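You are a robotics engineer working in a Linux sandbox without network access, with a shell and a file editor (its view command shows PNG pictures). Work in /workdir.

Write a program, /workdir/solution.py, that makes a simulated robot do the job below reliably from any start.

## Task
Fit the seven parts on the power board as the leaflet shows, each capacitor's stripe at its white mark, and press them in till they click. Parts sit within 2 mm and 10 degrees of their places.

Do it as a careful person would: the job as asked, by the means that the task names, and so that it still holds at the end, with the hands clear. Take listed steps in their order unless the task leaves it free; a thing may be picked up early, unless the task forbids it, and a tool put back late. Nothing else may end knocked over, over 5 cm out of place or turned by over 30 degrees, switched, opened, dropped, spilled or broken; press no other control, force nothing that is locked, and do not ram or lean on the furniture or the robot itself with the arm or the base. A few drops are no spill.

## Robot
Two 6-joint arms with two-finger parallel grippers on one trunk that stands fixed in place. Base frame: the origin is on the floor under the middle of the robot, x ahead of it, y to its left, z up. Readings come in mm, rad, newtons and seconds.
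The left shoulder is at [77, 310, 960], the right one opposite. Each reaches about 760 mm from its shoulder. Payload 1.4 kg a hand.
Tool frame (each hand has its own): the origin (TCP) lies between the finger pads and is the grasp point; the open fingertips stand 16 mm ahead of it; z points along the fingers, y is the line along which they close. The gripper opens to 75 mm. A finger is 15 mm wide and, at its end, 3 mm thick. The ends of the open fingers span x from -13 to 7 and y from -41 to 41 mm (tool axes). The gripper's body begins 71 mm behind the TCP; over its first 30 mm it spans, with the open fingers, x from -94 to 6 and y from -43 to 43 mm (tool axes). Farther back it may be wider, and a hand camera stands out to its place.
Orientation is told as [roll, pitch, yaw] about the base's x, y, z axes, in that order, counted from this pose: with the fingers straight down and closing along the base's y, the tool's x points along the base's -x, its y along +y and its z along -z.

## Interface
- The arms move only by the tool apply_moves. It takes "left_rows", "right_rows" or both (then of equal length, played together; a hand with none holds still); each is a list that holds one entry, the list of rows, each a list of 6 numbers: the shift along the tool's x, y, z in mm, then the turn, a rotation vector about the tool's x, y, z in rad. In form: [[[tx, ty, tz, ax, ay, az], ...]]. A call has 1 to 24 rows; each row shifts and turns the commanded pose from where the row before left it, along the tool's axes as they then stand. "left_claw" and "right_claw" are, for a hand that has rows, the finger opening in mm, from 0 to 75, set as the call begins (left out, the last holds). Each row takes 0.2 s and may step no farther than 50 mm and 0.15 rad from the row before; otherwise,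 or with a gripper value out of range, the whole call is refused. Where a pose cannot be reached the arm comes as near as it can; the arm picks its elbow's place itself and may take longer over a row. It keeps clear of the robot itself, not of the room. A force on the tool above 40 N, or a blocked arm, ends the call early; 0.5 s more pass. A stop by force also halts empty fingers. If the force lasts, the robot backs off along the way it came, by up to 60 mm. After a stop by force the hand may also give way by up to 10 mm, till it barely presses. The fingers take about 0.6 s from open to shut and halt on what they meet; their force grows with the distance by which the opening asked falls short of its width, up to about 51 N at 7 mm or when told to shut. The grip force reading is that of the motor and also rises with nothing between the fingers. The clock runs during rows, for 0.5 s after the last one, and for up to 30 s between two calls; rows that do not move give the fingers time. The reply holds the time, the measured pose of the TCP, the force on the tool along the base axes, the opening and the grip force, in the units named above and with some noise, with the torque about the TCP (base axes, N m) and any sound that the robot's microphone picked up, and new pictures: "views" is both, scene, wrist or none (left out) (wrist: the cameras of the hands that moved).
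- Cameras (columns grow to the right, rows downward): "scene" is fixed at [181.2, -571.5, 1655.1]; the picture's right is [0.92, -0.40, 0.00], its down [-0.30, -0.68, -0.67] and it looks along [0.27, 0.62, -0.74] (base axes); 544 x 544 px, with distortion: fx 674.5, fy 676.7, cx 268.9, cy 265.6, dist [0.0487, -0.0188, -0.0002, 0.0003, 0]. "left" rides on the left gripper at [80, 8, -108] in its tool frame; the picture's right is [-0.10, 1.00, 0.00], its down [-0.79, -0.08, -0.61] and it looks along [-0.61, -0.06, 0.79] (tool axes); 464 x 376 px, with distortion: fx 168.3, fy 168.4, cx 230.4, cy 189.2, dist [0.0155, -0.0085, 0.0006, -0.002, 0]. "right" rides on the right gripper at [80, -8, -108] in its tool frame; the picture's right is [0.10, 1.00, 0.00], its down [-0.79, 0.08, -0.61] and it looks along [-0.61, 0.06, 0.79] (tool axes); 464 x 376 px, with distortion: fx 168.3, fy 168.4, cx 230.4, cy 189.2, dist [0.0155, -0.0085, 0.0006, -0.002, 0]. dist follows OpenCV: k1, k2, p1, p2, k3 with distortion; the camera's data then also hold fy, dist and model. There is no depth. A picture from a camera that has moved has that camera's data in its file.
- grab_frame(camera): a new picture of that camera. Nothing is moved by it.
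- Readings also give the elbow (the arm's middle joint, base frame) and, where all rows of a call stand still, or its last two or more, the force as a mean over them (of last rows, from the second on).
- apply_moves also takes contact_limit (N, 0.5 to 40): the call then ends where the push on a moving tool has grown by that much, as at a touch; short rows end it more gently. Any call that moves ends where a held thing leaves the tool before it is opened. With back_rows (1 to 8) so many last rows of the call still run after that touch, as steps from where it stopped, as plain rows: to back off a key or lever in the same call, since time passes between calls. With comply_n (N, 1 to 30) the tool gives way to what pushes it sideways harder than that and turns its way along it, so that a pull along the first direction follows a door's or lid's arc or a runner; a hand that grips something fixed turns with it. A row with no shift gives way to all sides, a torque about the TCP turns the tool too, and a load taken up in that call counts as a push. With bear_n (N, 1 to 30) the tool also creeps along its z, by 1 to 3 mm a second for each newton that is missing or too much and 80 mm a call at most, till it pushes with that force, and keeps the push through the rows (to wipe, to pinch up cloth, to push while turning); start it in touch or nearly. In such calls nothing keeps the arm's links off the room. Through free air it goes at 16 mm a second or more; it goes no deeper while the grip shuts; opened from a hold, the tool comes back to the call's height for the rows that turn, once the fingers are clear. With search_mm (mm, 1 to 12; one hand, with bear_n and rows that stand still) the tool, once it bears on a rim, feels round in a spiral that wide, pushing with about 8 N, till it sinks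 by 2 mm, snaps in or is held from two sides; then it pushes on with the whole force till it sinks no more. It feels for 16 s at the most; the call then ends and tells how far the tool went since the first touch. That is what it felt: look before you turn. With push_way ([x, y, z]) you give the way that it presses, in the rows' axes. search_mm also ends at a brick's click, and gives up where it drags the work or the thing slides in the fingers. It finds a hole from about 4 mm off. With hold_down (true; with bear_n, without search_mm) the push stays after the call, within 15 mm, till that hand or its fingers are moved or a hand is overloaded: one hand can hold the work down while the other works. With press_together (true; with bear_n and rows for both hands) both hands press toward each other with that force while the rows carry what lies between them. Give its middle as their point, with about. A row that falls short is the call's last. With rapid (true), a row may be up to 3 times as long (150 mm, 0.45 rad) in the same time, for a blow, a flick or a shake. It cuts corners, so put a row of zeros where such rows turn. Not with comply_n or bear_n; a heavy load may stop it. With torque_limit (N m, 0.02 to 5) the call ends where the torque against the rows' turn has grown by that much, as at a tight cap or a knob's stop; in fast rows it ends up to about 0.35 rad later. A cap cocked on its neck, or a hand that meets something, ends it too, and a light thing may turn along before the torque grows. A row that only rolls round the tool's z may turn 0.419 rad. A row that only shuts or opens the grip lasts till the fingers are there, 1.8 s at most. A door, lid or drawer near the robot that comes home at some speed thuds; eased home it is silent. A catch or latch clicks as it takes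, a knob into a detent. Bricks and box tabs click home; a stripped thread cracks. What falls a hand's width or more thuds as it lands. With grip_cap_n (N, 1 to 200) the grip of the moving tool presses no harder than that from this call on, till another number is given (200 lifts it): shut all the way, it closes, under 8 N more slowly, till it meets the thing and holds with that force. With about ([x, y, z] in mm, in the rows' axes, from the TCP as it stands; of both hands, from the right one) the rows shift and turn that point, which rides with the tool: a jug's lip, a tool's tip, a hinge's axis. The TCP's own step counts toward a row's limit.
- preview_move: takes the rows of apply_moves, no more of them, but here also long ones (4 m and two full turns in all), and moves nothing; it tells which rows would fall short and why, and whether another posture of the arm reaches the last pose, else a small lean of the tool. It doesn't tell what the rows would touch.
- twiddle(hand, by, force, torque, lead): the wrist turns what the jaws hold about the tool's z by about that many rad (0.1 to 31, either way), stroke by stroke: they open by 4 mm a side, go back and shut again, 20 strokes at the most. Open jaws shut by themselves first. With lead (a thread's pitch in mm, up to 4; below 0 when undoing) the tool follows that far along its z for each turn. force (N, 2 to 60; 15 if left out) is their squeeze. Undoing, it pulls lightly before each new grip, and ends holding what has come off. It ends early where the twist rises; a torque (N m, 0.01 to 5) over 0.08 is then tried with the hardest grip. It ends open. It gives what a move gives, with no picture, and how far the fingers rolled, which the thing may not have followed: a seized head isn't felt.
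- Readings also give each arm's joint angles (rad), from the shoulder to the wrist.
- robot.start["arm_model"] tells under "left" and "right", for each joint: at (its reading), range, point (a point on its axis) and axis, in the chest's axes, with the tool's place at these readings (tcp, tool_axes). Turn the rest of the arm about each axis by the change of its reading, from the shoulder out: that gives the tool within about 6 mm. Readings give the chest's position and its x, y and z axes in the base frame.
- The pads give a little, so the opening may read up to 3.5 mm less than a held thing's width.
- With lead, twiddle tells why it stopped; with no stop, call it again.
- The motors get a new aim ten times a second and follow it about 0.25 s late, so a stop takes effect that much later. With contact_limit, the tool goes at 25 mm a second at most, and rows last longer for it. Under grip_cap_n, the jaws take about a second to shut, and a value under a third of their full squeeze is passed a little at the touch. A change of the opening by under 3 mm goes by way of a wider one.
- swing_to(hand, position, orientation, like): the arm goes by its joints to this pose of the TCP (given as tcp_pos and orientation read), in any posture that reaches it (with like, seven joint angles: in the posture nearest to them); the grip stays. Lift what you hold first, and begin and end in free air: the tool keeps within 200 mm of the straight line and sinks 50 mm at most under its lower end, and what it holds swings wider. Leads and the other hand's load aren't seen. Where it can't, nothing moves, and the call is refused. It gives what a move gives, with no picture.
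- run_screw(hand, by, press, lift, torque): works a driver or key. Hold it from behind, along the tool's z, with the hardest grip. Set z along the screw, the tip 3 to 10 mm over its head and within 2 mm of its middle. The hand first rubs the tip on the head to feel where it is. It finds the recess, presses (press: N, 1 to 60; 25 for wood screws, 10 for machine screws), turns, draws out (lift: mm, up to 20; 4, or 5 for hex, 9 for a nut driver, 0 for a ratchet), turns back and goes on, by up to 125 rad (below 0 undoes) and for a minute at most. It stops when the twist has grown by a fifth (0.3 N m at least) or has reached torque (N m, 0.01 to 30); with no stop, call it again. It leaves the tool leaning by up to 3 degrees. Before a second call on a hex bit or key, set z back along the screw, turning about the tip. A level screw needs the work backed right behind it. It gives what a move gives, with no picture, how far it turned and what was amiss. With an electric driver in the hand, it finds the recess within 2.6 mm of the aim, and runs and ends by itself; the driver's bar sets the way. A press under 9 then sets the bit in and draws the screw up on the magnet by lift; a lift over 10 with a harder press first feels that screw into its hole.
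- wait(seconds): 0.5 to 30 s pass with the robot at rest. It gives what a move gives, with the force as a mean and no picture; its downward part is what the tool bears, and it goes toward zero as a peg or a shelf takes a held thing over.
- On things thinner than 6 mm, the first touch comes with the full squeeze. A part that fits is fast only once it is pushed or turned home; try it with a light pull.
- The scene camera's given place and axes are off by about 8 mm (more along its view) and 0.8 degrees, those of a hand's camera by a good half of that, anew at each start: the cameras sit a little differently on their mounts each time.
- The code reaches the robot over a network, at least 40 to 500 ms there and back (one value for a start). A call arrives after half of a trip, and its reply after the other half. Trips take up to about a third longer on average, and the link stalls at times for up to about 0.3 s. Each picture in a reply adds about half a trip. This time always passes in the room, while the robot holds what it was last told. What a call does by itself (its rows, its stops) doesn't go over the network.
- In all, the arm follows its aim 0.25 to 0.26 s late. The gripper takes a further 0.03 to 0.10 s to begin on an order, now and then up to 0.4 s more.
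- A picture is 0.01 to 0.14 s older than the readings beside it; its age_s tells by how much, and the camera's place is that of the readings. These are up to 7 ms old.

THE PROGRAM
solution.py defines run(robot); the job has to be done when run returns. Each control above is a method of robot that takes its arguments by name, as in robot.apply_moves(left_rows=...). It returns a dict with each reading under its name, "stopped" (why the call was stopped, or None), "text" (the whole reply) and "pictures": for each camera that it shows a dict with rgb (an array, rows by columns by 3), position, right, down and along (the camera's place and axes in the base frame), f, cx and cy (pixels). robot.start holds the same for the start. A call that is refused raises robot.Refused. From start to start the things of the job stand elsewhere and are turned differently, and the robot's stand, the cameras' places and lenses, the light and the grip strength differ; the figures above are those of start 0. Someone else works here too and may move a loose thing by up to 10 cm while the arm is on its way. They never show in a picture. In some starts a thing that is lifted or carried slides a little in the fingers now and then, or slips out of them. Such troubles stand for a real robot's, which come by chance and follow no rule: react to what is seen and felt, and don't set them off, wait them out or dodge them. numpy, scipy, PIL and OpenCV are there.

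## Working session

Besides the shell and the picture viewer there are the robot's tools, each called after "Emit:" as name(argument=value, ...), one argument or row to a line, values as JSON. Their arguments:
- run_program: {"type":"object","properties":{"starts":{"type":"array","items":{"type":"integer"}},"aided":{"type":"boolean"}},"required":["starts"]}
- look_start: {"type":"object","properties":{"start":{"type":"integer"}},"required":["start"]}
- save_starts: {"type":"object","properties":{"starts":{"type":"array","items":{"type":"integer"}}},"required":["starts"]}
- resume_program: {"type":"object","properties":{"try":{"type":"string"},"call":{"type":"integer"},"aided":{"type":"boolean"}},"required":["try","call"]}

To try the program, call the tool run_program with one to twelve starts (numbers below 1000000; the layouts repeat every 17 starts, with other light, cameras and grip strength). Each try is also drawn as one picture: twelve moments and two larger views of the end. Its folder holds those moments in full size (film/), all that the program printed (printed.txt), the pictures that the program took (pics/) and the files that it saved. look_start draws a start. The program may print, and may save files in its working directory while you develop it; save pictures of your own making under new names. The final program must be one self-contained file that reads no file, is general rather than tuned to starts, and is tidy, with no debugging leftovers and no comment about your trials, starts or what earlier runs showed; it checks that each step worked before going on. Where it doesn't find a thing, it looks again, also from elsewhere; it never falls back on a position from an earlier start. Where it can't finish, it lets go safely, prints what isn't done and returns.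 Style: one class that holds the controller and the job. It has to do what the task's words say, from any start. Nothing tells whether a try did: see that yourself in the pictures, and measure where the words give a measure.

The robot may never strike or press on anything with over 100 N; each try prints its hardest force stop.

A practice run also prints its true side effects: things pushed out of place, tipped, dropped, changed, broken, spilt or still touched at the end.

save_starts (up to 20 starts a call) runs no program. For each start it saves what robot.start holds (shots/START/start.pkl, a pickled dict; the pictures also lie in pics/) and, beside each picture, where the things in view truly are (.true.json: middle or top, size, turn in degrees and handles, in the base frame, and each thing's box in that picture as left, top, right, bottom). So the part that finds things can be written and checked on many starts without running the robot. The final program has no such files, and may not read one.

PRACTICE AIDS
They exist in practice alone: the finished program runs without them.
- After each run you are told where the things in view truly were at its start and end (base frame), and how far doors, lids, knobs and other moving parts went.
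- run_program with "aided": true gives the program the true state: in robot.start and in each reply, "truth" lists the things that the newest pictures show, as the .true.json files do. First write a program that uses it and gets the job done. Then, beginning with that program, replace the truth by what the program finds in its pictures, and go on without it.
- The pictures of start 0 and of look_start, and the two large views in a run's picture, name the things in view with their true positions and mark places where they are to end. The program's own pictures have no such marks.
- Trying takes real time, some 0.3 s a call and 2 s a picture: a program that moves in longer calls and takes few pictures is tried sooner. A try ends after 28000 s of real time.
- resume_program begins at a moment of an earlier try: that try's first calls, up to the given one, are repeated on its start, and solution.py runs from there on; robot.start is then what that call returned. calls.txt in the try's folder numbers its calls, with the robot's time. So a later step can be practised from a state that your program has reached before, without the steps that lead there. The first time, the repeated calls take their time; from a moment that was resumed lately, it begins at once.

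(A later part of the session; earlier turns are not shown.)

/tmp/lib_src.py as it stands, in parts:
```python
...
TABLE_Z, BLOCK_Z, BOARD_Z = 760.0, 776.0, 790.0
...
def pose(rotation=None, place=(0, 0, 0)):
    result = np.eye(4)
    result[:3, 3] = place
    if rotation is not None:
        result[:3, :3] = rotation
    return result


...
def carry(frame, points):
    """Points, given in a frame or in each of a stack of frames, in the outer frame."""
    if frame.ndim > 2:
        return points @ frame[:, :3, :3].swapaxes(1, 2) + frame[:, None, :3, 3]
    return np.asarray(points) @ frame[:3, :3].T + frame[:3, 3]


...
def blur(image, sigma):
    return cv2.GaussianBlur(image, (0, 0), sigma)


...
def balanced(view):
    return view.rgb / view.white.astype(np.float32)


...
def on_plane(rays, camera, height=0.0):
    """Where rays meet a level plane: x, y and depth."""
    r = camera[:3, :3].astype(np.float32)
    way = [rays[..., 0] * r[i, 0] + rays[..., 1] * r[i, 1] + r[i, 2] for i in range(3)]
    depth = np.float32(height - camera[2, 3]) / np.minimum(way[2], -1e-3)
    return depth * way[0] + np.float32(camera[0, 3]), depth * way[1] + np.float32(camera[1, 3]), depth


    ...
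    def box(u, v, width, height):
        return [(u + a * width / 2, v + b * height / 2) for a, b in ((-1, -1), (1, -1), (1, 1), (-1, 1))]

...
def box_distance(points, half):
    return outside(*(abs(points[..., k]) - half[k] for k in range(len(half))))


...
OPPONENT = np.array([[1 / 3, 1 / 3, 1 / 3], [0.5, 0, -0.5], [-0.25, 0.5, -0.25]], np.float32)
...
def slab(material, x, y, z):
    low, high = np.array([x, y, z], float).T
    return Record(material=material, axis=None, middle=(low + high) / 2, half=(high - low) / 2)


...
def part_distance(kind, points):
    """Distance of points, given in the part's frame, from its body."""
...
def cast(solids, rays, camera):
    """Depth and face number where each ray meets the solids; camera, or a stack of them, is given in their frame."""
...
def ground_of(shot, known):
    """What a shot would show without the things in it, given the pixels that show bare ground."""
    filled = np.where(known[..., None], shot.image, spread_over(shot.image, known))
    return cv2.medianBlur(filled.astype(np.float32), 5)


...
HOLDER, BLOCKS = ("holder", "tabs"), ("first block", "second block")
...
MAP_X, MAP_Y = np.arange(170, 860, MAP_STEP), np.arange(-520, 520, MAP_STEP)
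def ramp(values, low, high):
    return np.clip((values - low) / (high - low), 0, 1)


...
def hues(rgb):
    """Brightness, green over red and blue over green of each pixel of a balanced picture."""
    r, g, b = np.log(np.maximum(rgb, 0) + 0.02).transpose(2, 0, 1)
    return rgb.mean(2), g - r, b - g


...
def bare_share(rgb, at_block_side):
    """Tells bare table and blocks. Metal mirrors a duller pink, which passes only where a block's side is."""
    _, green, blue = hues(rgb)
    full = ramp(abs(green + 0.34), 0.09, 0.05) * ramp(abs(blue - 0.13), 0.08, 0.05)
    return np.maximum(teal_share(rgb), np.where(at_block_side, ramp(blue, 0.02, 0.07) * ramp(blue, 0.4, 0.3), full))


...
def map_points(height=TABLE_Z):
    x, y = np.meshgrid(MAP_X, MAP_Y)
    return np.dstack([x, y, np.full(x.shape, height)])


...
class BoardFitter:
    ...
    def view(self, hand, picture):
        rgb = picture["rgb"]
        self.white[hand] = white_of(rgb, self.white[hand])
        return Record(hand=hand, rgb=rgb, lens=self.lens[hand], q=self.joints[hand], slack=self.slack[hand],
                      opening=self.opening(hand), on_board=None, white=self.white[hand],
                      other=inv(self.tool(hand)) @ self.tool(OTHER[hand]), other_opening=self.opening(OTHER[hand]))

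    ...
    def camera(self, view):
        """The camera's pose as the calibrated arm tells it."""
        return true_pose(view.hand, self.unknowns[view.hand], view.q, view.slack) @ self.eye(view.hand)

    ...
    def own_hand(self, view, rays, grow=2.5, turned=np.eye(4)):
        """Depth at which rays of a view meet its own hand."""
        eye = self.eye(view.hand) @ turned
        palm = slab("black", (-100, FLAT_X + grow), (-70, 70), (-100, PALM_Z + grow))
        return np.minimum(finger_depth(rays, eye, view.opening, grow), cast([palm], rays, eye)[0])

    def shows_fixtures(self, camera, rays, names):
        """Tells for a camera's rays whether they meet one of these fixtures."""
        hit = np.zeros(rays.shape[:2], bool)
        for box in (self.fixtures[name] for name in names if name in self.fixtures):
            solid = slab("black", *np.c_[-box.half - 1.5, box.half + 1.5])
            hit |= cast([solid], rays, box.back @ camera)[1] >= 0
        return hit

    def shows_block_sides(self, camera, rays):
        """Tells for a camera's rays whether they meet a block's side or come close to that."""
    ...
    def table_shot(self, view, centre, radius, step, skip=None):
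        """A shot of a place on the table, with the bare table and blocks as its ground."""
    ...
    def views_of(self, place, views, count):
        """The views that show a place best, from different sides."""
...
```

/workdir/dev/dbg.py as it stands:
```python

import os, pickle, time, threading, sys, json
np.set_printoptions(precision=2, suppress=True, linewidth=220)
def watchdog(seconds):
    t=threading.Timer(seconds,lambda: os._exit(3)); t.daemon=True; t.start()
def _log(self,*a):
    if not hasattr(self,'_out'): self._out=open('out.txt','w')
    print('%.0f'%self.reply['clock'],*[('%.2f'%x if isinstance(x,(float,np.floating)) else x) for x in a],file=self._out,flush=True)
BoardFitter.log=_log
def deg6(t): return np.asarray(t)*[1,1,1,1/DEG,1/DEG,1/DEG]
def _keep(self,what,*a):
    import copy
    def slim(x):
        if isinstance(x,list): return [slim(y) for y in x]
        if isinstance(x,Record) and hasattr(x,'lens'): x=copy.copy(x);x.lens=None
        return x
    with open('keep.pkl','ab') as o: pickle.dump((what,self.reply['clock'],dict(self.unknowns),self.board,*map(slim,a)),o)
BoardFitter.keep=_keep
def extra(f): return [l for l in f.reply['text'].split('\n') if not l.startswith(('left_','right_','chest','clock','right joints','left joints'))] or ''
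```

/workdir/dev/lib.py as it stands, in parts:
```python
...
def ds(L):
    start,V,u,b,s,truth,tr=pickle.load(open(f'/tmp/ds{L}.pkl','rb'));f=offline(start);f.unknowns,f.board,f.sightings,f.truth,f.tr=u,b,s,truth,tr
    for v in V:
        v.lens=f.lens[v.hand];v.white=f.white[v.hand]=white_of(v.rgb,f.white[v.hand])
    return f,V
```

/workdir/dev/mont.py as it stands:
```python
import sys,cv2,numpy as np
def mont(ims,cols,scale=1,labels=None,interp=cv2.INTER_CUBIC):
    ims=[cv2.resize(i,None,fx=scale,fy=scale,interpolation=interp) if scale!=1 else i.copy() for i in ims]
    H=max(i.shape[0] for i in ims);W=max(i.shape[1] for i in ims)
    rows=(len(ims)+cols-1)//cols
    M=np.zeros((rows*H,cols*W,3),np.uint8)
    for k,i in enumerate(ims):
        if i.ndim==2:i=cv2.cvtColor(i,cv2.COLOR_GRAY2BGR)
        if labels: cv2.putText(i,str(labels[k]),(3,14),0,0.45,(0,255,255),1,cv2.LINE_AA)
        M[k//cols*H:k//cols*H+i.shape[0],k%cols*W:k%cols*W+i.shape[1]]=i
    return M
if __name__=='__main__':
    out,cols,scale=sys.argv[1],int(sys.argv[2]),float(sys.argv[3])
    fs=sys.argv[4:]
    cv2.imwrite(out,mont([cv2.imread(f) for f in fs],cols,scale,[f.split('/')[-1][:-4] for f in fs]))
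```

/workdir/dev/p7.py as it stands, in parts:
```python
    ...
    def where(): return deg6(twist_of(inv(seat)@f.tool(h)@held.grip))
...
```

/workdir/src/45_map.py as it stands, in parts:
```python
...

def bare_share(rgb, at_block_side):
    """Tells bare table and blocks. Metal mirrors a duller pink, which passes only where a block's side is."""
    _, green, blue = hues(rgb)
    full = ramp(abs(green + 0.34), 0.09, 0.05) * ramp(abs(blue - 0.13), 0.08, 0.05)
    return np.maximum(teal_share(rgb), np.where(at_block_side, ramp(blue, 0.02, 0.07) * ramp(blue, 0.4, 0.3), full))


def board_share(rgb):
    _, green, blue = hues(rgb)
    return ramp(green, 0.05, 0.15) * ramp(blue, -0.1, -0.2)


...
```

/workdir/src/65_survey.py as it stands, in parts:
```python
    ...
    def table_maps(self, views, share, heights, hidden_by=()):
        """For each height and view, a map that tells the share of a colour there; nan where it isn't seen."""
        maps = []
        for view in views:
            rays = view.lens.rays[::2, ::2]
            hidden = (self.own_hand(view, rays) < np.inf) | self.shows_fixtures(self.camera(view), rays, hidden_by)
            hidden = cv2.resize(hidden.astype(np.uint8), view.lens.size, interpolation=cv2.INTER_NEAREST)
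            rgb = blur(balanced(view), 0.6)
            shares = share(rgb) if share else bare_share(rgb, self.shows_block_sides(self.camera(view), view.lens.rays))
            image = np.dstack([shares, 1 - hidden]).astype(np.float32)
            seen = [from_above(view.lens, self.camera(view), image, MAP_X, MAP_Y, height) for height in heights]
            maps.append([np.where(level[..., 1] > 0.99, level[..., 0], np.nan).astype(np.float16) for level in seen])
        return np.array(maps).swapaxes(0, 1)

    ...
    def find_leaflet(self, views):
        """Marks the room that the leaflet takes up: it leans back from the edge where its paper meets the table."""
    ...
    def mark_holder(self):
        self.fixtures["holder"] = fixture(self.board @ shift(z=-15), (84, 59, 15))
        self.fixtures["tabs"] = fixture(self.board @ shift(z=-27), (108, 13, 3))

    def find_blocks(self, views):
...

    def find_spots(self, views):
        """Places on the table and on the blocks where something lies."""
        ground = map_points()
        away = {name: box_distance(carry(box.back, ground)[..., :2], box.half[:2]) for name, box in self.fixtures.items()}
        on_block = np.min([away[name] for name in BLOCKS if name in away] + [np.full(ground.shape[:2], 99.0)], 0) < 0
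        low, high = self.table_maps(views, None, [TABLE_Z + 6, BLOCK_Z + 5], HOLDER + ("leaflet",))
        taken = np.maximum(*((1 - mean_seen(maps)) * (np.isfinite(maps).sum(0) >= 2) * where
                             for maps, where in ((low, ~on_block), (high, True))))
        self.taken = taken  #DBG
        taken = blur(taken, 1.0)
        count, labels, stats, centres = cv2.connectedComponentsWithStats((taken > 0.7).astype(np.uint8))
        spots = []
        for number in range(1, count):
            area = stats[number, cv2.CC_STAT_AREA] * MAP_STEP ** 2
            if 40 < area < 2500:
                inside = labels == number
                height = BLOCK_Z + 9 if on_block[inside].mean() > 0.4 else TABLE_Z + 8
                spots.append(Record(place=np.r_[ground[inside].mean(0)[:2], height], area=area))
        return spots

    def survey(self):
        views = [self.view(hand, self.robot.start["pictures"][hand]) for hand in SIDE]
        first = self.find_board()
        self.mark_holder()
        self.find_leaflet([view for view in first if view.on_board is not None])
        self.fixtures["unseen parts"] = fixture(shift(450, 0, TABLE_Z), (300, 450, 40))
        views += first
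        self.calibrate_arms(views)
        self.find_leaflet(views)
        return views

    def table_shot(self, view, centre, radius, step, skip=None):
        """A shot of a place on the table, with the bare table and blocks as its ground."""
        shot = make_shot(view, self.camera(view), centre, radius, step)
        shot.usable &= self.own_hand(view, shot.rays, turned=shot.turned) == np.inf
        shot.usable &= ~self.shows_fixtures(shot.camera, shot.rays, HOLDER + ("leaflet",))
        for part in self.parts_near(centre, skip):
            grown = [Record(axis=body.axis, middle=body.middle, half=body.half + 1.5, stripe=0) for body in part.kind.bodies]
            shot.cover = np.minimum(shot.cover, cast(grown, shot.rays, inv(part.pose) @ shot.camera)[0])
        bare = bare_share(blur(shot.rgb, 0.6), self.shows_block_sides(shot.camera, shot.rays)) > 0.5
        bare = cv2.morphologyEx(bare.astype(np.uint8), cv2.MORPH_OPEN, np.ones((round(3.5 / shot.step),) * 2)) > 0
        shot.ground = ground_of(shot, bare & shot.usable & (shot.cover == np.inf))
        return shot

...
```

View /tmp/m.png

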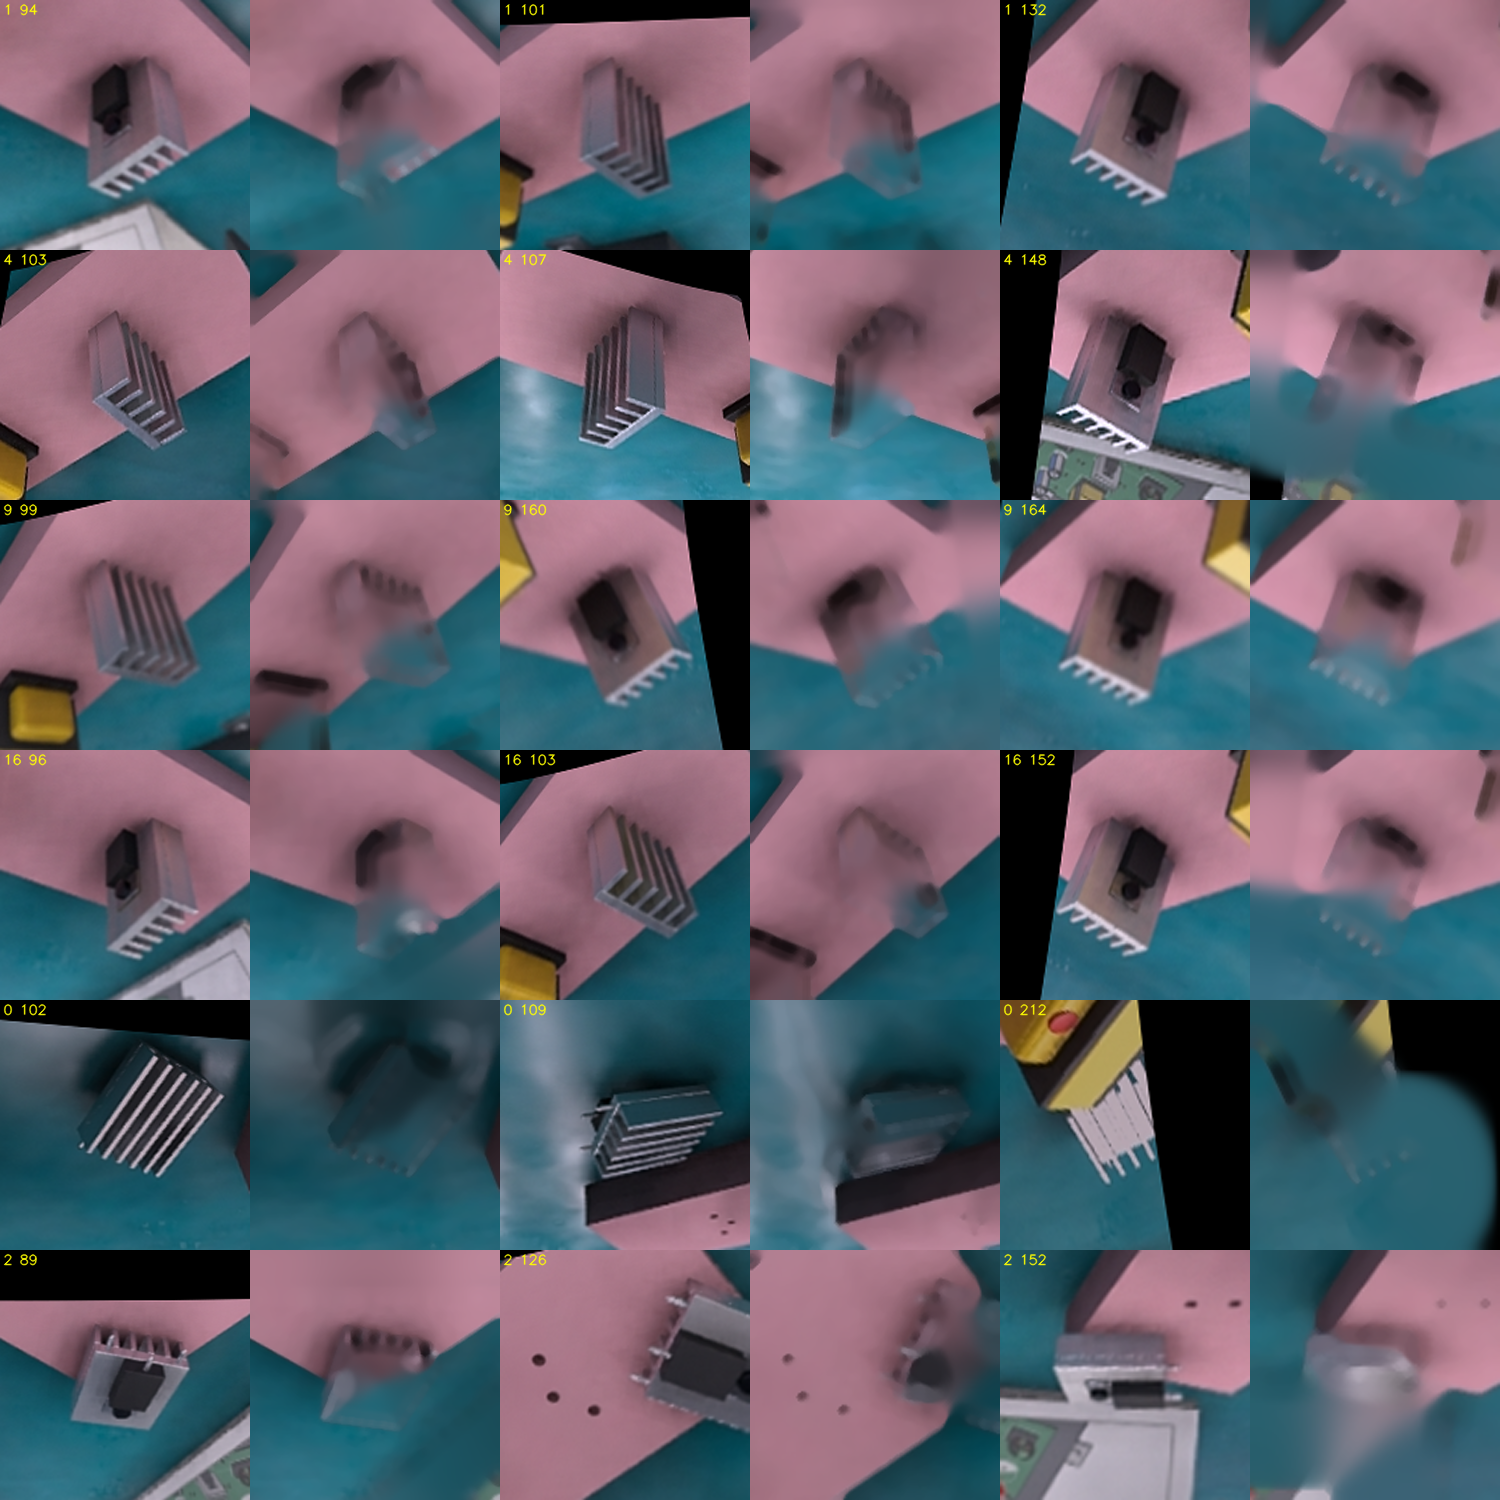

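```bash
cd /workdir; python3 - <<'EOF'
p='src/65_survey.py';s=open(p).read()
s=s.replace('''        bare = cv2.morphologyEx(bare.astype(np.uint8), cv2.MORPH_OPEN, np.ones((round(3.5 / shot.step),) * 2)) > 0
        shot.ground = ground_of(shot, bare & shot.usable & (shot.cover == np.inf))
''','''        bare = cv2.distanceTransform(bare.astype(np.uint8), cv2.DIST_L2, 3) > 1.9 / shot.step
        bare = cv2.dilate(bare.astype(np.uint8), np.ones((3, 3))) > 0
        shot.ground = ground_of(shot, bare & shot.usable & (shot.cover == np.inf))
''')
a=s.index("    def find_spots(");b=s.index("    def survey(")
s=s[:a]+'''    def find_spots(self, views):
        """Places where something lies that isn't known yet, the likeliest first."""
        ground = map_points()
        away = {name: box_distance(carry(box.back, ground)[..., :2], box.half[:2]) for name, box in self.fixtures.items()}
        off_block = np.min([away[name] for name in BLOCKS if name in away] + [np.full(ground.shape[:2], 300.0)], 0)
        weights = np.array([norm(ground - self.camera(view)[:3, 3], axis=2) ** -4 for view in views], np.float32)
        levels = []
        for maps in self.table_maps(views, None, [TABLE_Z + 6, BLOCK_Z + 5], HOLDER + ("leaflet",)):
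            seen = np.isfinite(maps) * weights
            taken = 1 - np.nansum(maps * seen, 0) / (seen.sum(0) + 1e-30)
            levels.append(np.where(seen.sum(0) > 1.15 * seen.max(0), taken, np.nan))
        open_table = cv2.morphologyEx((levels[0] < 0.25).astype(np.uint8), cv2.MORPH_CLOSE, np.ones((41, 41)))
        taken = np.nan_to_num(np.fmax(np.where(off_block > 0, levels[0], 0), levels[1])) * cv2.erode(open_table, np.ones((3, 3)))
        taken = ramp(taken, 0.45, 0.9)
        for part in self.parts:
            if part.pose is not None:
                middle = carry(part.pose, part.kind.middle)
                taken[part_distance(part.kind, carry(inv(part.pose), map_points(middle[2]))) < 6] = 0
        taken = blur(taken.astype(np.float32), 2.2)
        self.taken = taken  #DBG
        spots = []
        for _ in range(12):
            cell = np.unravel_index(taken.argmax(), taken.shape)
            if taken[cell] < 0.25:
                break
            spots.append(Record(place=np.r_[ground[cell][:2], BLOCK_Z + 8 if off_block[cell] < 5 else TABLE_Z + 12],
                                strength=taken[cell]))
            taken = taken * (norm(ground - ground[cell], axis=2) > 22)
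        return spots

'''+s[b:]
open(p,'w').write(s)
EOF
cd dev; cat > t28.py <<'EOF'
from lib import *
ims=[]
for L in range(17):
    f,V=ds(L);W=[v for v in V if v.tag!='close'];t=time.time();f.mark_holder();f.find_leaflet(W[2:8]+W[-8:]);f.find_blocks(W[-14:]+W[2:8]);S=f.find_spots([v for v in V if not(L==14 and v.n>51)] if sys.argv[1]=='all' else W);t=time.time()-t
    off=np.mean([f.fixtures[n].pose[:3,3]-min((x['centre'] for k,x in f.tr.items() if 'block' in k),key=lambda c:norm(f.fixtures[n].pose[:3,3]-c)) for n in BLOCKS],0)[:2]
    print(L,'%.1fs'%t,len(V),'spots',len(S),[int(min(norm(s.place[:2]-off-x['centre'][:2]) for s in S)) for x in f.truth],[int(100*s.strength) for s in S])
    im=cv2.cvtColor((255*f.taken).astype(np.uint8),8)
    for s in S: cv2.circle(im,(int((s.place[0]-MAP_X[0])/2),int((s.place[1]-MAP_Y[0])/2)),11,(0,0,255),1)
    for x in f.truth: cv2.circle(im,(int((x['centre'][0]+off[0]-MAP_X[0])/2),int((x['centre'][1]+off[1]-MAP_Y[0])/2)),2,(0,200,0),-1)
    ims.append(im)
cv2.imwrite('/tmp/m.png',mont(ims,6,0.9,list(range(17))))
EOF
python3 t28.py all
```

```text
0 6.8s 35 spots 12 [246, 3, 98, 151, 4, 12, 196] [99, 99, 99, 99, 99, 98, 97, 94, 92, 86, 86, 85]
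1 7.4s 37 spots 12 [350, 538, 201, 270, 549, 590, 296] [99, 99, 99, 99, 99, 99, 99, 99, 99, 99, 99, 99]
2 7.5s 39 spots 12 [452, 4, 510, 475, 0, 20, 438] [99, 99, 99, 99, 99, 99, 99, 99, 99, 98, 94, 93]
3 6.9s 33 spots 12 [396, 824, 345, 361, 778, 790, 378] [99, 99, 99, 99, 99, 99, 99, 99, 99, 99, 99, 99]
4 7.1s 35 spots 12 [453, 97, 313, 359, 151, 207, 408] [99, 99, 99, 99, 99, 99, 99, 99, 99, 99, 99, 99]
5 8.5s 31 spots 12 [7, 4, 7, 4, 0, 4, 52] [99, 92, 90, 89, 88, 87, 84, 82, 78, 78, 76, 75]
6 7.2s 35 spots 12 [305, 59, 333, 315, 4, 4, 363] [99, 99, 99, 99, 99, 99, 99, 99, 99, 99, 99, 99]
7 7.4s 33 spots 12 [427, 742, 346, 346, 741, 732, 377] [99, 99, 99, 99, 99, 99, 99, 99, 99, 99, 99, 99]
8 7.1s 33 spots 12 [285, 257, 162, 191, 300, 346, 237] [99, 99, 99, 99, 99, 99, 99, 99, 99, 99, 99, 99]
9 7.1s 37 spots 12 [478, 57, 421, 427, 2, 57, 439] [99, 99, 99, 99, 99, 99, 99, 99, 99, 99, 98, 97]
10 7.0s 35 spots 12 [338, 737, 276, 295, 764, 778, 266] [99, 99, 99, 99, 99, 99, 99, 99, 99, 99, 99, 99]
11 7.1s 34 spots 12 [327, 87, 336, 333, 6, 53, 330] [99, 99, 99, 99, 99, 99, 99, 99, 99, 99, 99, 99]
12 7.5s 41 spots 12 [363, 6, 422, 404, 4, 3, 390] [99, 99, 99, 99, 99, 99, 99, 99, 98, 98, 96, 92]
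13 8.4s 38 spots 12 [311, 820, 381, 359, 822, 895, 304] [99, 99, 99, 99, 99, 99, 99, 99, 99, 99, 99, 99]
14 10.0s 40 spots 12 [437, 459, 289, 376, 454, 400, 389] [99, 99, 99, 99, 99, 99, 99, 99, 99, 99, 99, 99]
15 8.1s 37 spots 12 [282, 782, 278, 296, 812, 882, 312] [99, 99, 99, 99, 99, 99, 99, 99, 99, 99, 99, 99]
16 8.6s 37 spots 12 [453, 55, 527, 501, 0, 59, 475] [99, 99, 99, 99, 99, 99, 99, 99, 99, 99, 98, 96]
```

View /tmp/m.png

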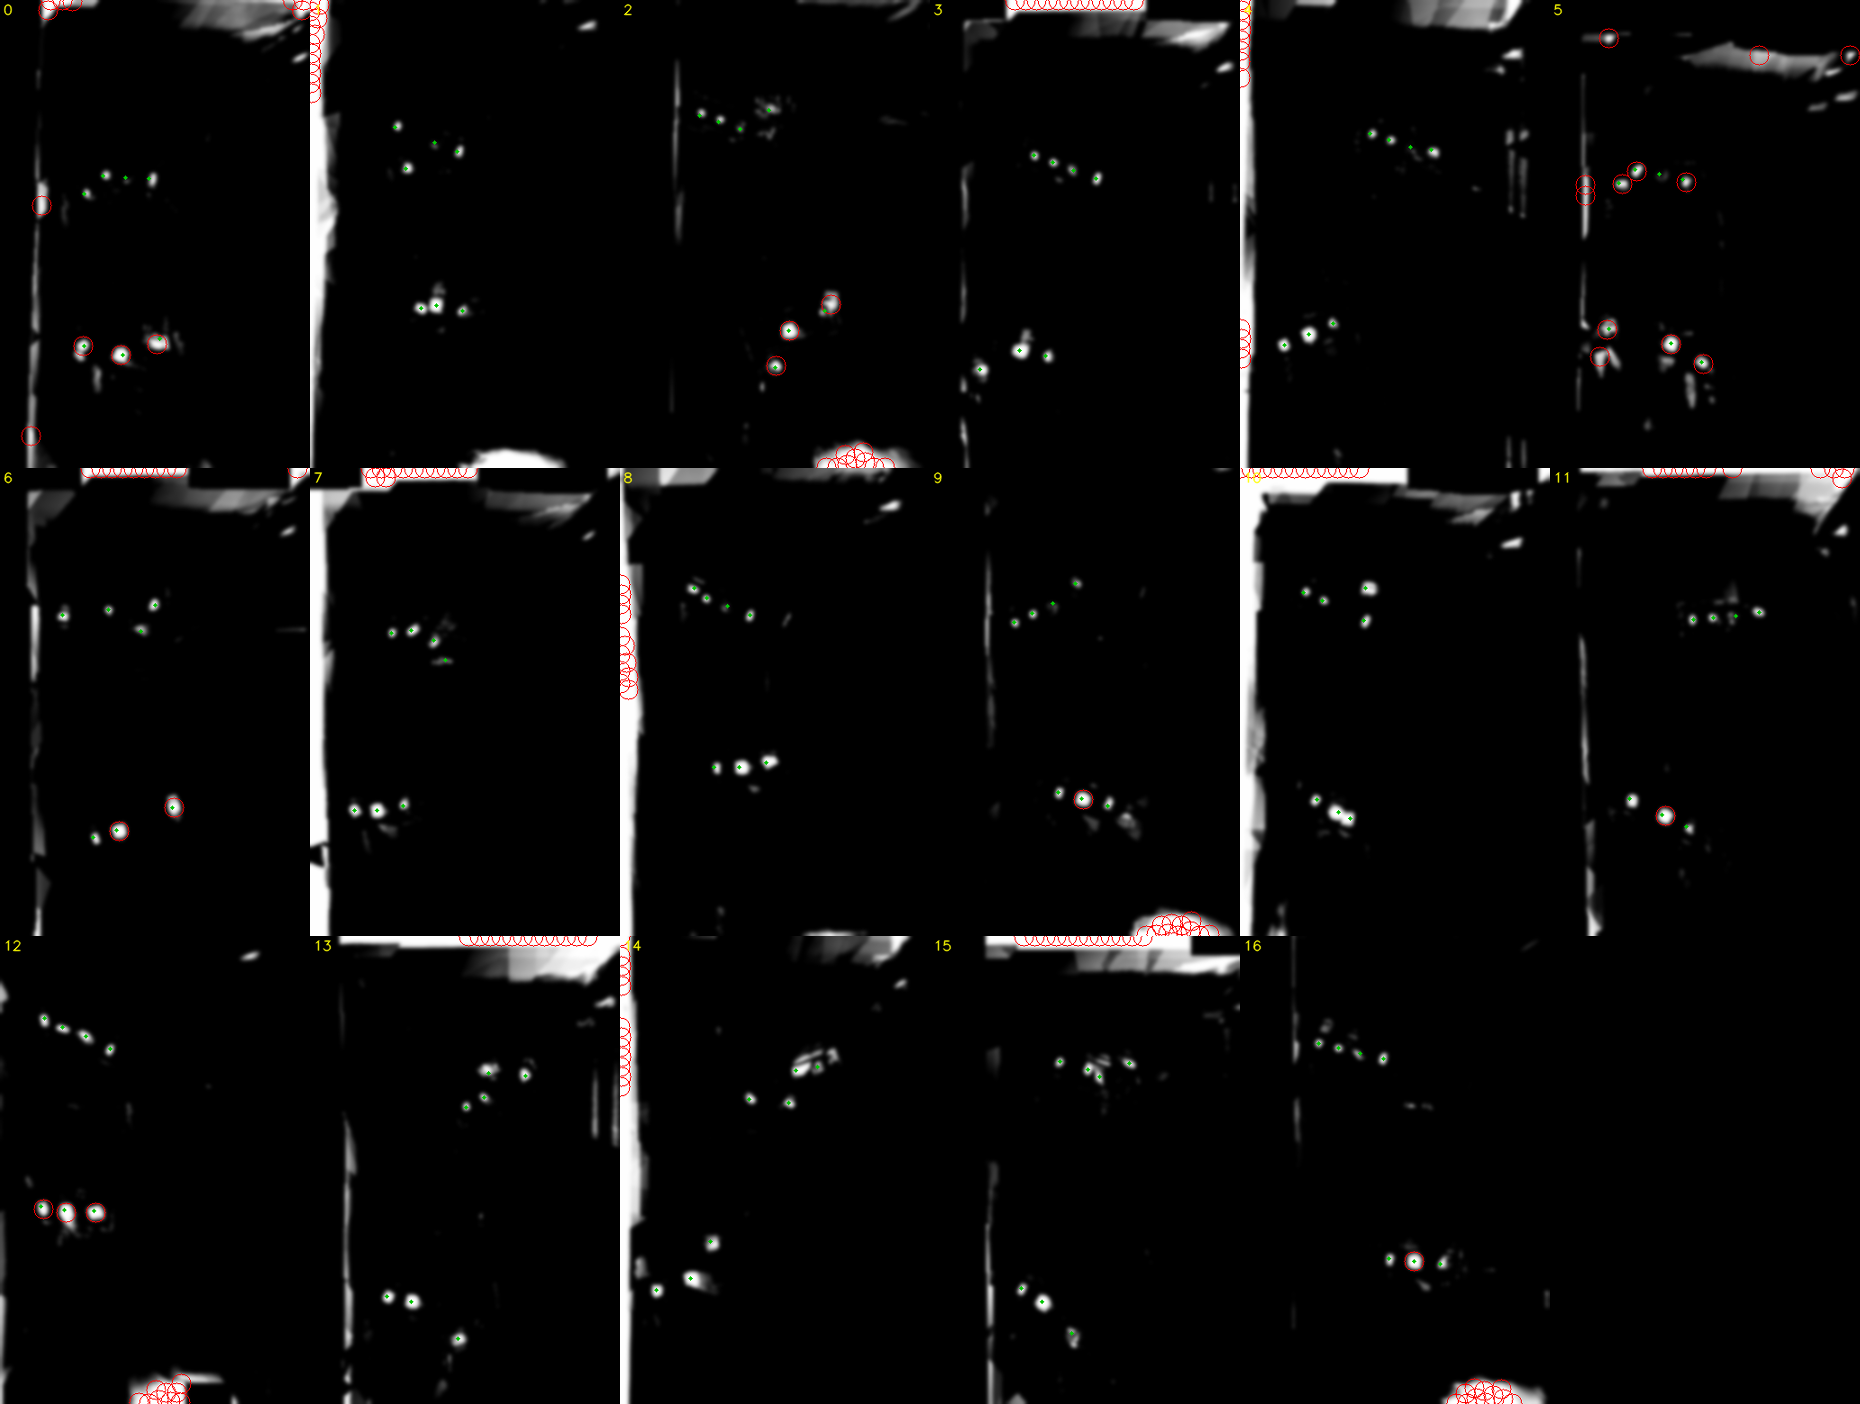

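```bash
cd /workdir/dev; cat > t40.py <<'EOF'
from lib import *
ims=[];lab=[]
for L,name in ((0,'large'),(4,'large'),(8,'large'),(7,'barrel'),(2,'barrel'),(14,'barrel')):
    f,V=ds(L);W=[v for v in V if v.tag!='close'];f.mark_holder();f.find_leaflet(W[2:8]+W[-8:]);f.find_blocks(W[-14:]+W[2:8])
    off=np.mean([f.fixtures[n].pose[:3,3]-min((x['centre'] for k,x in f.tr.items() if 'block' in k),key=lambda c:norm(f.fixtures[n].pose[:3,3]-c)) for n in BLOCKS],0)*(1,1,0)
    x=[x for x in f.truth if x['name'].startswith(name)][0];c=np.array(x['centre'])+off
    for v,_,d in f.views_of(c,[v for v in V if v.hand==('left' if c[1]>0 else 'right')],4)[:3]:
        s=f.table_shot(v,c,32,0.3);back=inv(OPPONENT).T
        ims.append(cv2.resize((255*np.clip(s.rgb,0,1)[...,::-1]).astype(np.uint8),(250,250),interpolation=cv2.INTER_CUBIC));lab.append(f'{L} {d:.0f}')
        b=bare_share(blur(s.rgb,.6),f.shows_block_sides(s.camera,s.rays));ims.append(cv2.resize(cv2.cvtColor((255*b).astype(np.uint8),8),(250,250)));lab.append('')
cv2.imwrite('/tmp/m.png',mont(ims,6,1,lab))
EOF
python3 t40.py
```

```text
(no output)
```

View /tmp/m.png

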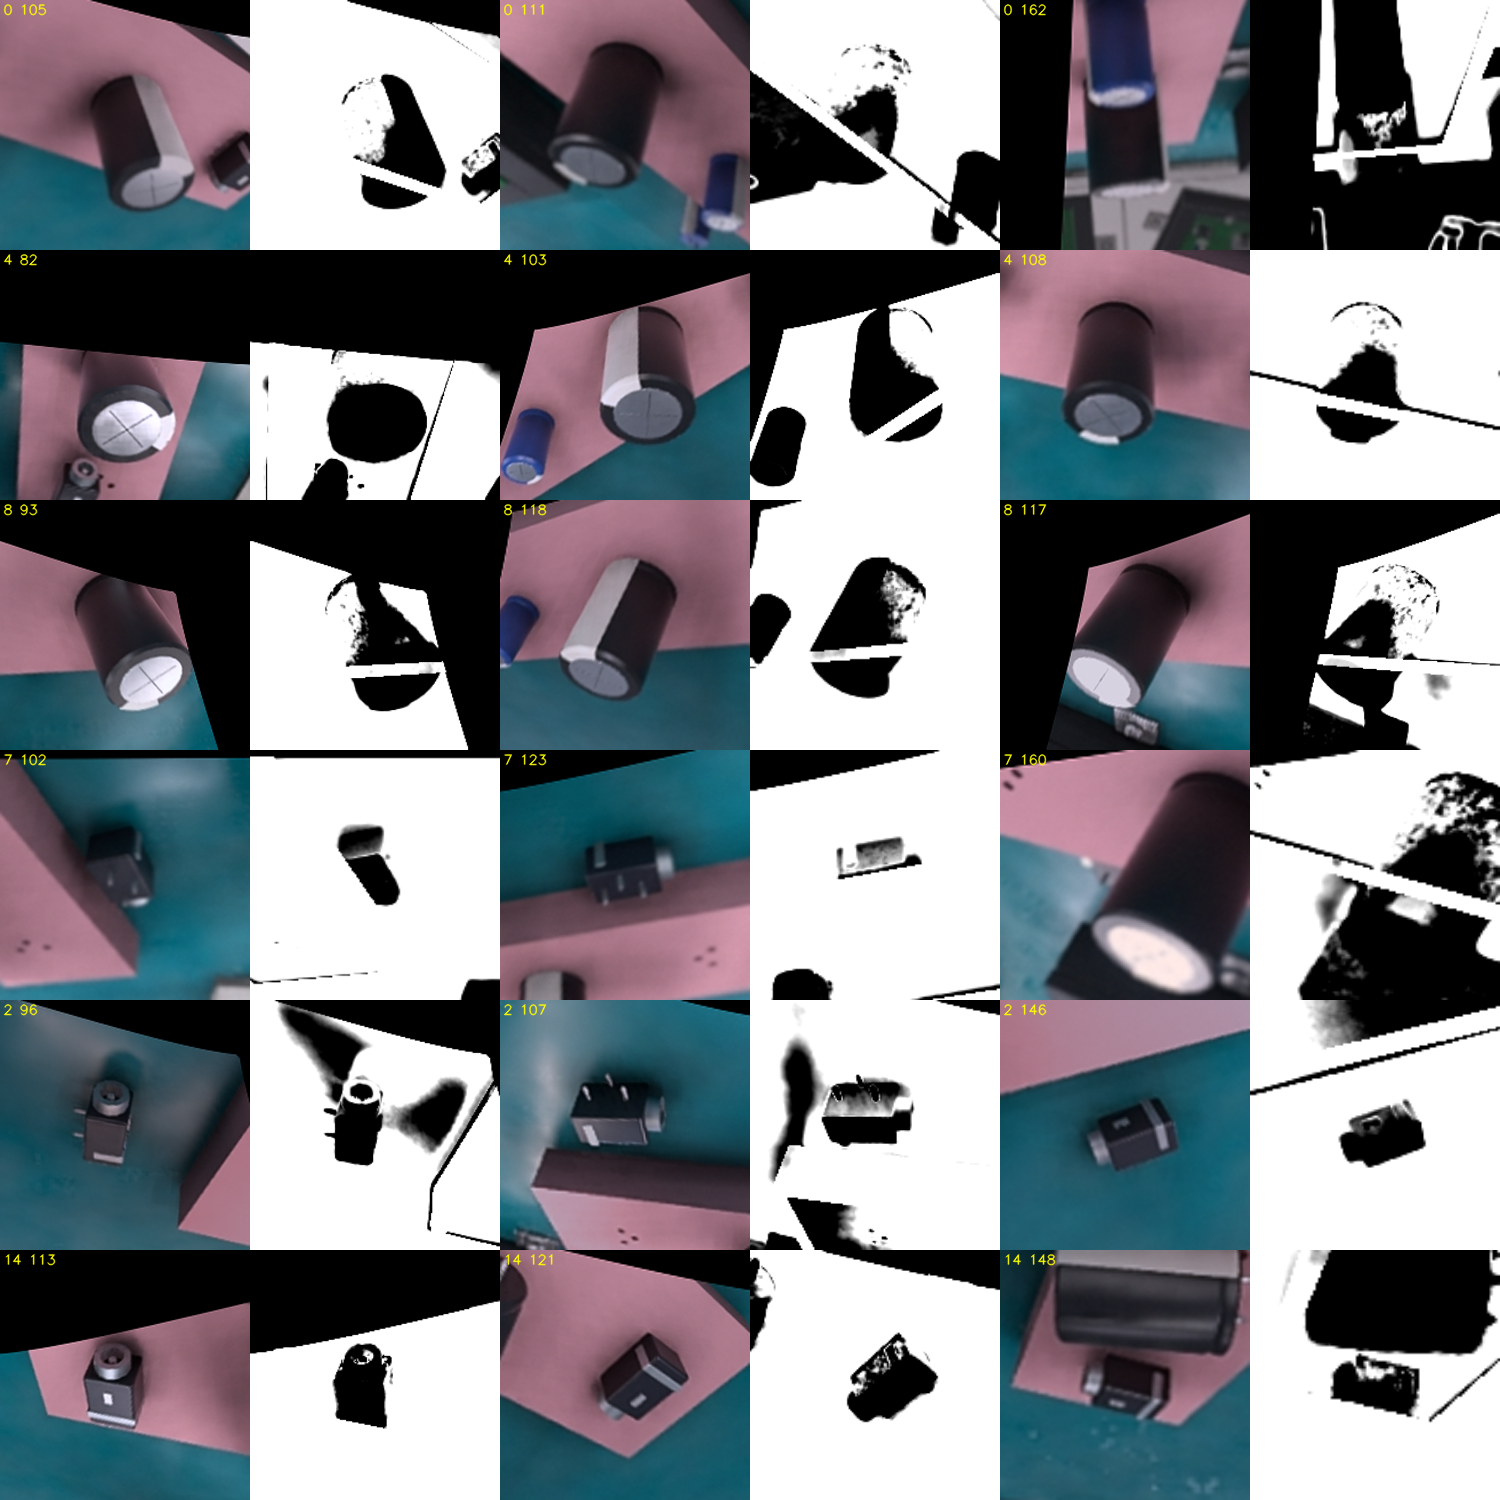

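```bash
cd /workdir/dev; cat > t41.py <<'EOF'
from lib import *
H=[]
for L in range(17):
    f,V=ds(L);W=[v for v in V if v.tag!='close'];f.mark_holder();f.find_leaflet(W[2:8]+W[-8:]);f.find_blocks(W[-14:]+W[2:8]);P=[]
    C=np.array([x['centre'] for x in f.truth])
    for v in [v for v in V if v.tag=='close'][::2]:
        rays=v.lens.rays[::2,::2];cam=f.camera(v);l,g,b=hues(blur(balanced(v),.8)[::2,::2]);free=f.own_hand(v,rays,5)==np.inf
        free&=~f.shows_fixtures(cam,rays,list(f.fixtures));x,y,d=on_plane(rays,cam,TABLE_Z);free&=(d<250)&(x>300)&(abs(y)<400)
        for c in C: free&=cast([slab('black',*np.c_[c-32,c+32])],rays,cam)[1]<0
        free=cv2.erode(free.astype(np.uint8),np.ones((5,5)))>0;P.append(np.c_[l[free],g[free],b[free]])
    P=np.vstack(P);print(L,*[('%.2f:'%a+str(np.percentile(P[(P[:,0]>a)&(P[:,0]<=a+.05),1],(2,50)))) if ((P[:,0]>a)&(P[:,0]<=a+.05)).sum()>200 else '%.2f:-'%a for a in np.arange(.05,.55,.05)],np.percentile(P[:,2],(2,50,98)))
EOF
python3 t41.py
```

```text
0 0.05:- 0.10:- 0.15:[0.86 1.67] 0.20:[0.77 1.18] 0.25:[0.59 0.98] 0.30:[0.43 0.9 ] 0.35:[0.26 0.75] 0.40:[0.17 0.36] 0.45:[0.11 0.26] 0.50:[0.1  0.19] [0.1  0.14 0.17]
1 0.05:- 0.10:- 0.15:- 0.20:[0.65 1.32] 0.25:[0.52 1.03] 0.30:[0.3  1.02] 0.35:[0.17 0.77] 0.40:[0.09 0.46] 0.45:[0.05 0.3 ] 0.50:- [0.1  0.15 0.18]
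2 0.05:- 0.10:- 0.15:- 0.20:[0.45 1.15] 0.25:[0.38 1.05] 0.30:[0.32 0.91] 0.35:[0.24 0.72] 0.40:[0.27 0.5 ] 0.45:[0.17 0.32] 0.50:[0.1  0.14] [0.09 0.14 0.19]
3 0.05:- 0.10:- 0.15:- 0.20:[0.62 0.96] 0.25:[0.58 1.06] 0.30:[0.57 1.05] 0.35:[0.51 0.79] 0.40:[0.35 0.5 ] 0.45:[0.26 0.33] 0.50:[0.17 0.23] [0.11 0.15 0.17]
4 0.05:- 0.10:- 0.15:[0.01 0.82] 0.20:[0.58 1.37] 0.25:[0.67 1.07] 0.30:[0.48 1.01] 0.35:[0.37 0.91] 0.40:[0.12 0.69] 0.45:[0.04 0.34] 0.50:- [-0.07  0.15  0.18]
5 0.05:- 0.10:- 0.15:[0.61 0.78] 0.20:[0.5  0.81] 0.25:[0.48 0.85] 0.30:[0.4  0.91] 0.35:[0.29 0.82] 0.40:[0.3 0.8] 0.45:[0.18 0.48] 0.50:[0.19 0.51] [0.1  0.14 0.17]
6 0.05:- 0.10:- 0.15:[0.52 1.05] 0.20:[0.51 1.18] 0.25:[0.52 1.1 ] 0.30:[0.29 0.95] 0.35:[0.16 0.75] 0.40:[0.11 0.49] 0.45:- 0.50:- [0.12 0.14 0.17]
7 0.05:- 0.10:- 0.15:- 0.20:[0.61 0.99] 0.25:[0.39 1.04] 0.30:[0.3  0.98] 0.35:[0.17 0.77] 0.40:- 0.45:- 0.50:- [0.12 0.15 0.17]
8 0.05:- 0.10:- 0.15:[0.95 1.26] 0.20:[0.74 1.03] 0.25:[0.58 1.1 ] 0.30:[0.23 0.9 ] 0.35:[0.24 0.73] 0.40:[0.28 0.56] 0.45:[0.28 0.39] 0.50:[0.23 0.32] [0.1  0.14 0.17]
9 0.05:- 0.10:- 0.15:- 0.20:[0.52 1.07] 0.25:[0.51 1.05] 0.30:[0.37 0.94] 0.35:[0.33 0.87] 0.40:[0.28 0.5 ] 0.45:[0.25 0.38] 0.50:[0.19 0.29] [0.1  0.14 0.17]
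10 0.05:- 0.10:- 0.15:- 0.20:[0.97 1.78] 0.25:[0.72 1.35] 0.30:[0.58 1.07] 0.35:[0.38 0.81] 0.40:[0.27 0.7 ] 0.45:[0.22 0.41] 0.50:[0.22 0.29] [0.11 0.14 0.17]
11 0.05:- 0.10:- 0.15:[0.32 1.63] 0.20:[0.6  1.04] 0.25:[0.51 1.07] 0.30:[0.37 0.84] 0.35:[0.35 0.74] 0.40:[0.28 0.46] 0.45:[0.2 0.3] 0.50:[0.14 0.29] [0.1  0.15 0.17]
12 0.05:- 0.10:- 0.15:- 0.20:- 0.25:[0.75 1.3 ] 0.30:[0.56 0.98] 0.35:[0.36 0.61] 0.40:[0.25 0.44] 0.45:[0.18 0.32] 0.50:[0.12 0.25] [0.08 0.14 0.17]
13 0.05:- 0.10:[0.04 0.14] 0.15:- 0.20:[0.44 1.11] 0.25:[0.58 0.97] 0.30:[0.5  0.85] 0.35:[0.36 0.73] 0.40:[0.21 0.51] 0.45:[0.18 0.28] 0.50:[0.11 0.24] [0.02 0.15 0.17]
14 0.05:- 0.10:- 0.15:- 0.20:[0.72 1.29] 0.25:[0.64 1.04] 0.30:[0.34 0.8 ] 0.35:[0.27 0.58] 0.40:- 0.45:- 0.50:- [0.11 0.15 0.17]
15 0.05:- 0.10:- 0.15:[0.13 1.54] 0.20:[0.73 1.2 ] 0.25:[0.54 0.83] 0.30:[0.44 0.93] 0.35:[0.32 0.72] 0.40:[0.33 0.54] 0.45:[0.33 0.44] 0.50:- [0.11 0.14 0.17]
16 0.05:- 0.10:- 0.15:[0.72 1.14] 0.20:[0.75 1.19] 0.25:[0.55 1.13] 0.30:[0.52 1.01] 0.35:[0.39 0.82] 0.40:[0.19 0.53] 0.45:[0.25 0.35] 0.50:[0.17 0.23] [0.09 0.15 0.18]
```

```bash
cd /workdir; python3 - <<'EOF'
p='src/45_map.py';s=open(p).read()
a=s.index("def bare_share(");b=s.index("def board_share(")
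s=s[:a]+'''def bare_share(rgb, at_block_side):
    """Tells bare table and blocks from parts, which mirror them in duller and darker colours."""
    light, green, blue = hues(rgb)
    table = ramp(green - np.interp(light, (0.2, 0.42), (0.48, 0.07)), -0.06, 0.06) * ramp(abs(blue - 0.14), 0.14, 0.08)
    top = ramp(abs(green + 0.34), 0.1, 0.06) * ramp(abs(blue - 0.13), 0.09, 0.06) * ramp(light, 0.2, 0.27)
    side = ramp(green, -0.09, -0.15) * ramp(abs(blue - 0.16), 0.13, 0.09) * ramp(light, 0.07, 0.11)
    return np.maximum(table, np.where(at_block_side, side, top))


'''+s[b:]
open(p,'w').write(s)
p='src/65_survey.py';s=open(p).read()
a=s.index("        open_table =");b=s.index("        for part in self.parts:\n            if part.pose is not None:\n                middle")
s=s[:a]+'''        taken = np.fmax(np.where(off_block > 0, levels[0], np.nan), levels[1])
        open_table = np.pad((taken < 0.3).astype(np.uint8), 30)
        open_table = cv2.morphologyEx(open_table, cv2.MORPH_CLOSE, np.ones((41, 41)))[30:-30, 30:-30]
        taken = ramp(np.nan_to_num(taken), 0.5, 0.9) * cv2.erode(open_table, np.ones((7, 7)), borderValue=0)
'''+s[b:]
s=s.replace("taken = blur(taken.astype(np.float32), 2.2)","taken = blur(taken.astype(np.float32), 2.2) * np.interp(off_block, (70, 200), (1, 0.6))")
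s=s.replace('''            shares = share(rgb) if share else bare_share(rgb, self.shows_block_sides(self.camera(view), view.lens.rays))
''','''            shares = share(rgb) if share else cv2.morphologyEx(
                np.float32(bare_share(rgb, self.shows_block_sides(self.camera(view), view.lens.rays))), cv2.MORPH_CLOSE, np.ones((3, 3)))
''')
open(p,'w').write(s)
EOF
cd dev; python3 t28.py all
```

```text
0 8.8s 35 spots 12 [6, 4, 5, 6, 6, 12, 5] [99, 99, 98, 97, 94, 81, 78, 77, 58, 55, 51, 46]
1 7.9s 37 spots 11 [3, 2, 5, 6, 3, 3, 5] [99, 98, 96, 89, 89, 79, 76, 45, 35, 34, 30]
2 8.5s 39 spots 11 [2, 1, 7, 7, 0, 2, 6] [99, 98, 96, 90, 89, 72, 72, 71, 49, 38, 34]
3 7.5s 33 spots 11 [0, 3, 1, 1, 3, 2, 2] [99, 98, 93, 88, 88, 79, 77, 51, 34, 28, 28]
4 9.7s 35 spots 11 [6, 2, 5, 4, 1, 3, 5] [99, 98, 92, 86, 77, 77, 74, 56, 40, 37, 36]
5 9.7s 31 spots 12 [6, 1, 5, 3, 1, 4, 4] [99, 97, 95, 93, 92, 91, 90, 61, 47, 47, 37, 34]
6 8.6s 35 spots 9 [2, 5, 2, 0, 4, 6, 5] [99, 97, 95, 95, 94, 87, 74, 40, 29]
7 9.1s 33 spots 10 [1, 1, 1, 3, 1, 3, 1] [99, 98, 96, 93, 85, 85, 80, 38, 28, 25]
8 8.0s 33 spots 11 [1, 5, 2, 3, 5, 9, 1] [99, 99, 95, 87, 87, 87, 76, 58, 29, 26, 25]
9 7.8s 37 spots 8 [5, 1, 1, 0, 0, 4, 0] [99, 95, 89, 88, 85, 77, 75, 49]
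10 8.1s 35 spots 10 [3, 3, 5, 3, 4, 7, 3] [99, 99, 96, 93, 86, 78, 76, 36, 34, 26]
11 7.3s 34 spots 12 [4, 6, 2, 3, 4, 5, 3] [99, 98, 96, 91, 80, 78, 75, 67, 56, 46, 38, 26]
12 7.9s 41 spots 9 [1, 2, 2, 2, 4, 3, 5] [99, 99, 98, 96, 91, 87, 87, 79, 34]
13 7.4s 38 spots 12 [3, 2, 3, 2, 1, 3, 2] [99, 99, 98, 94, 94, 79, 77, 71, 70, 44, 41, 32]
14 7.3s 40 spots 12 [6, 1, 2, 1, 0, 3, 6] [99, 99, 99, 98, 98, 96, 92, 92, 87, 85, 78, 61]
15 9.1s 37 spots 12 [3, 1, 1, 2, 1, 3, 0] [99, 98, 95, 95, 94, 88, 81, 55, 54, 44, 41, 34]
16 8.7s 37 spots 10 [2, 0, 1, 1, 0, 3, 1] [99, 91, 88, 88, 86, 77, 75, 44, 32, 26]
```

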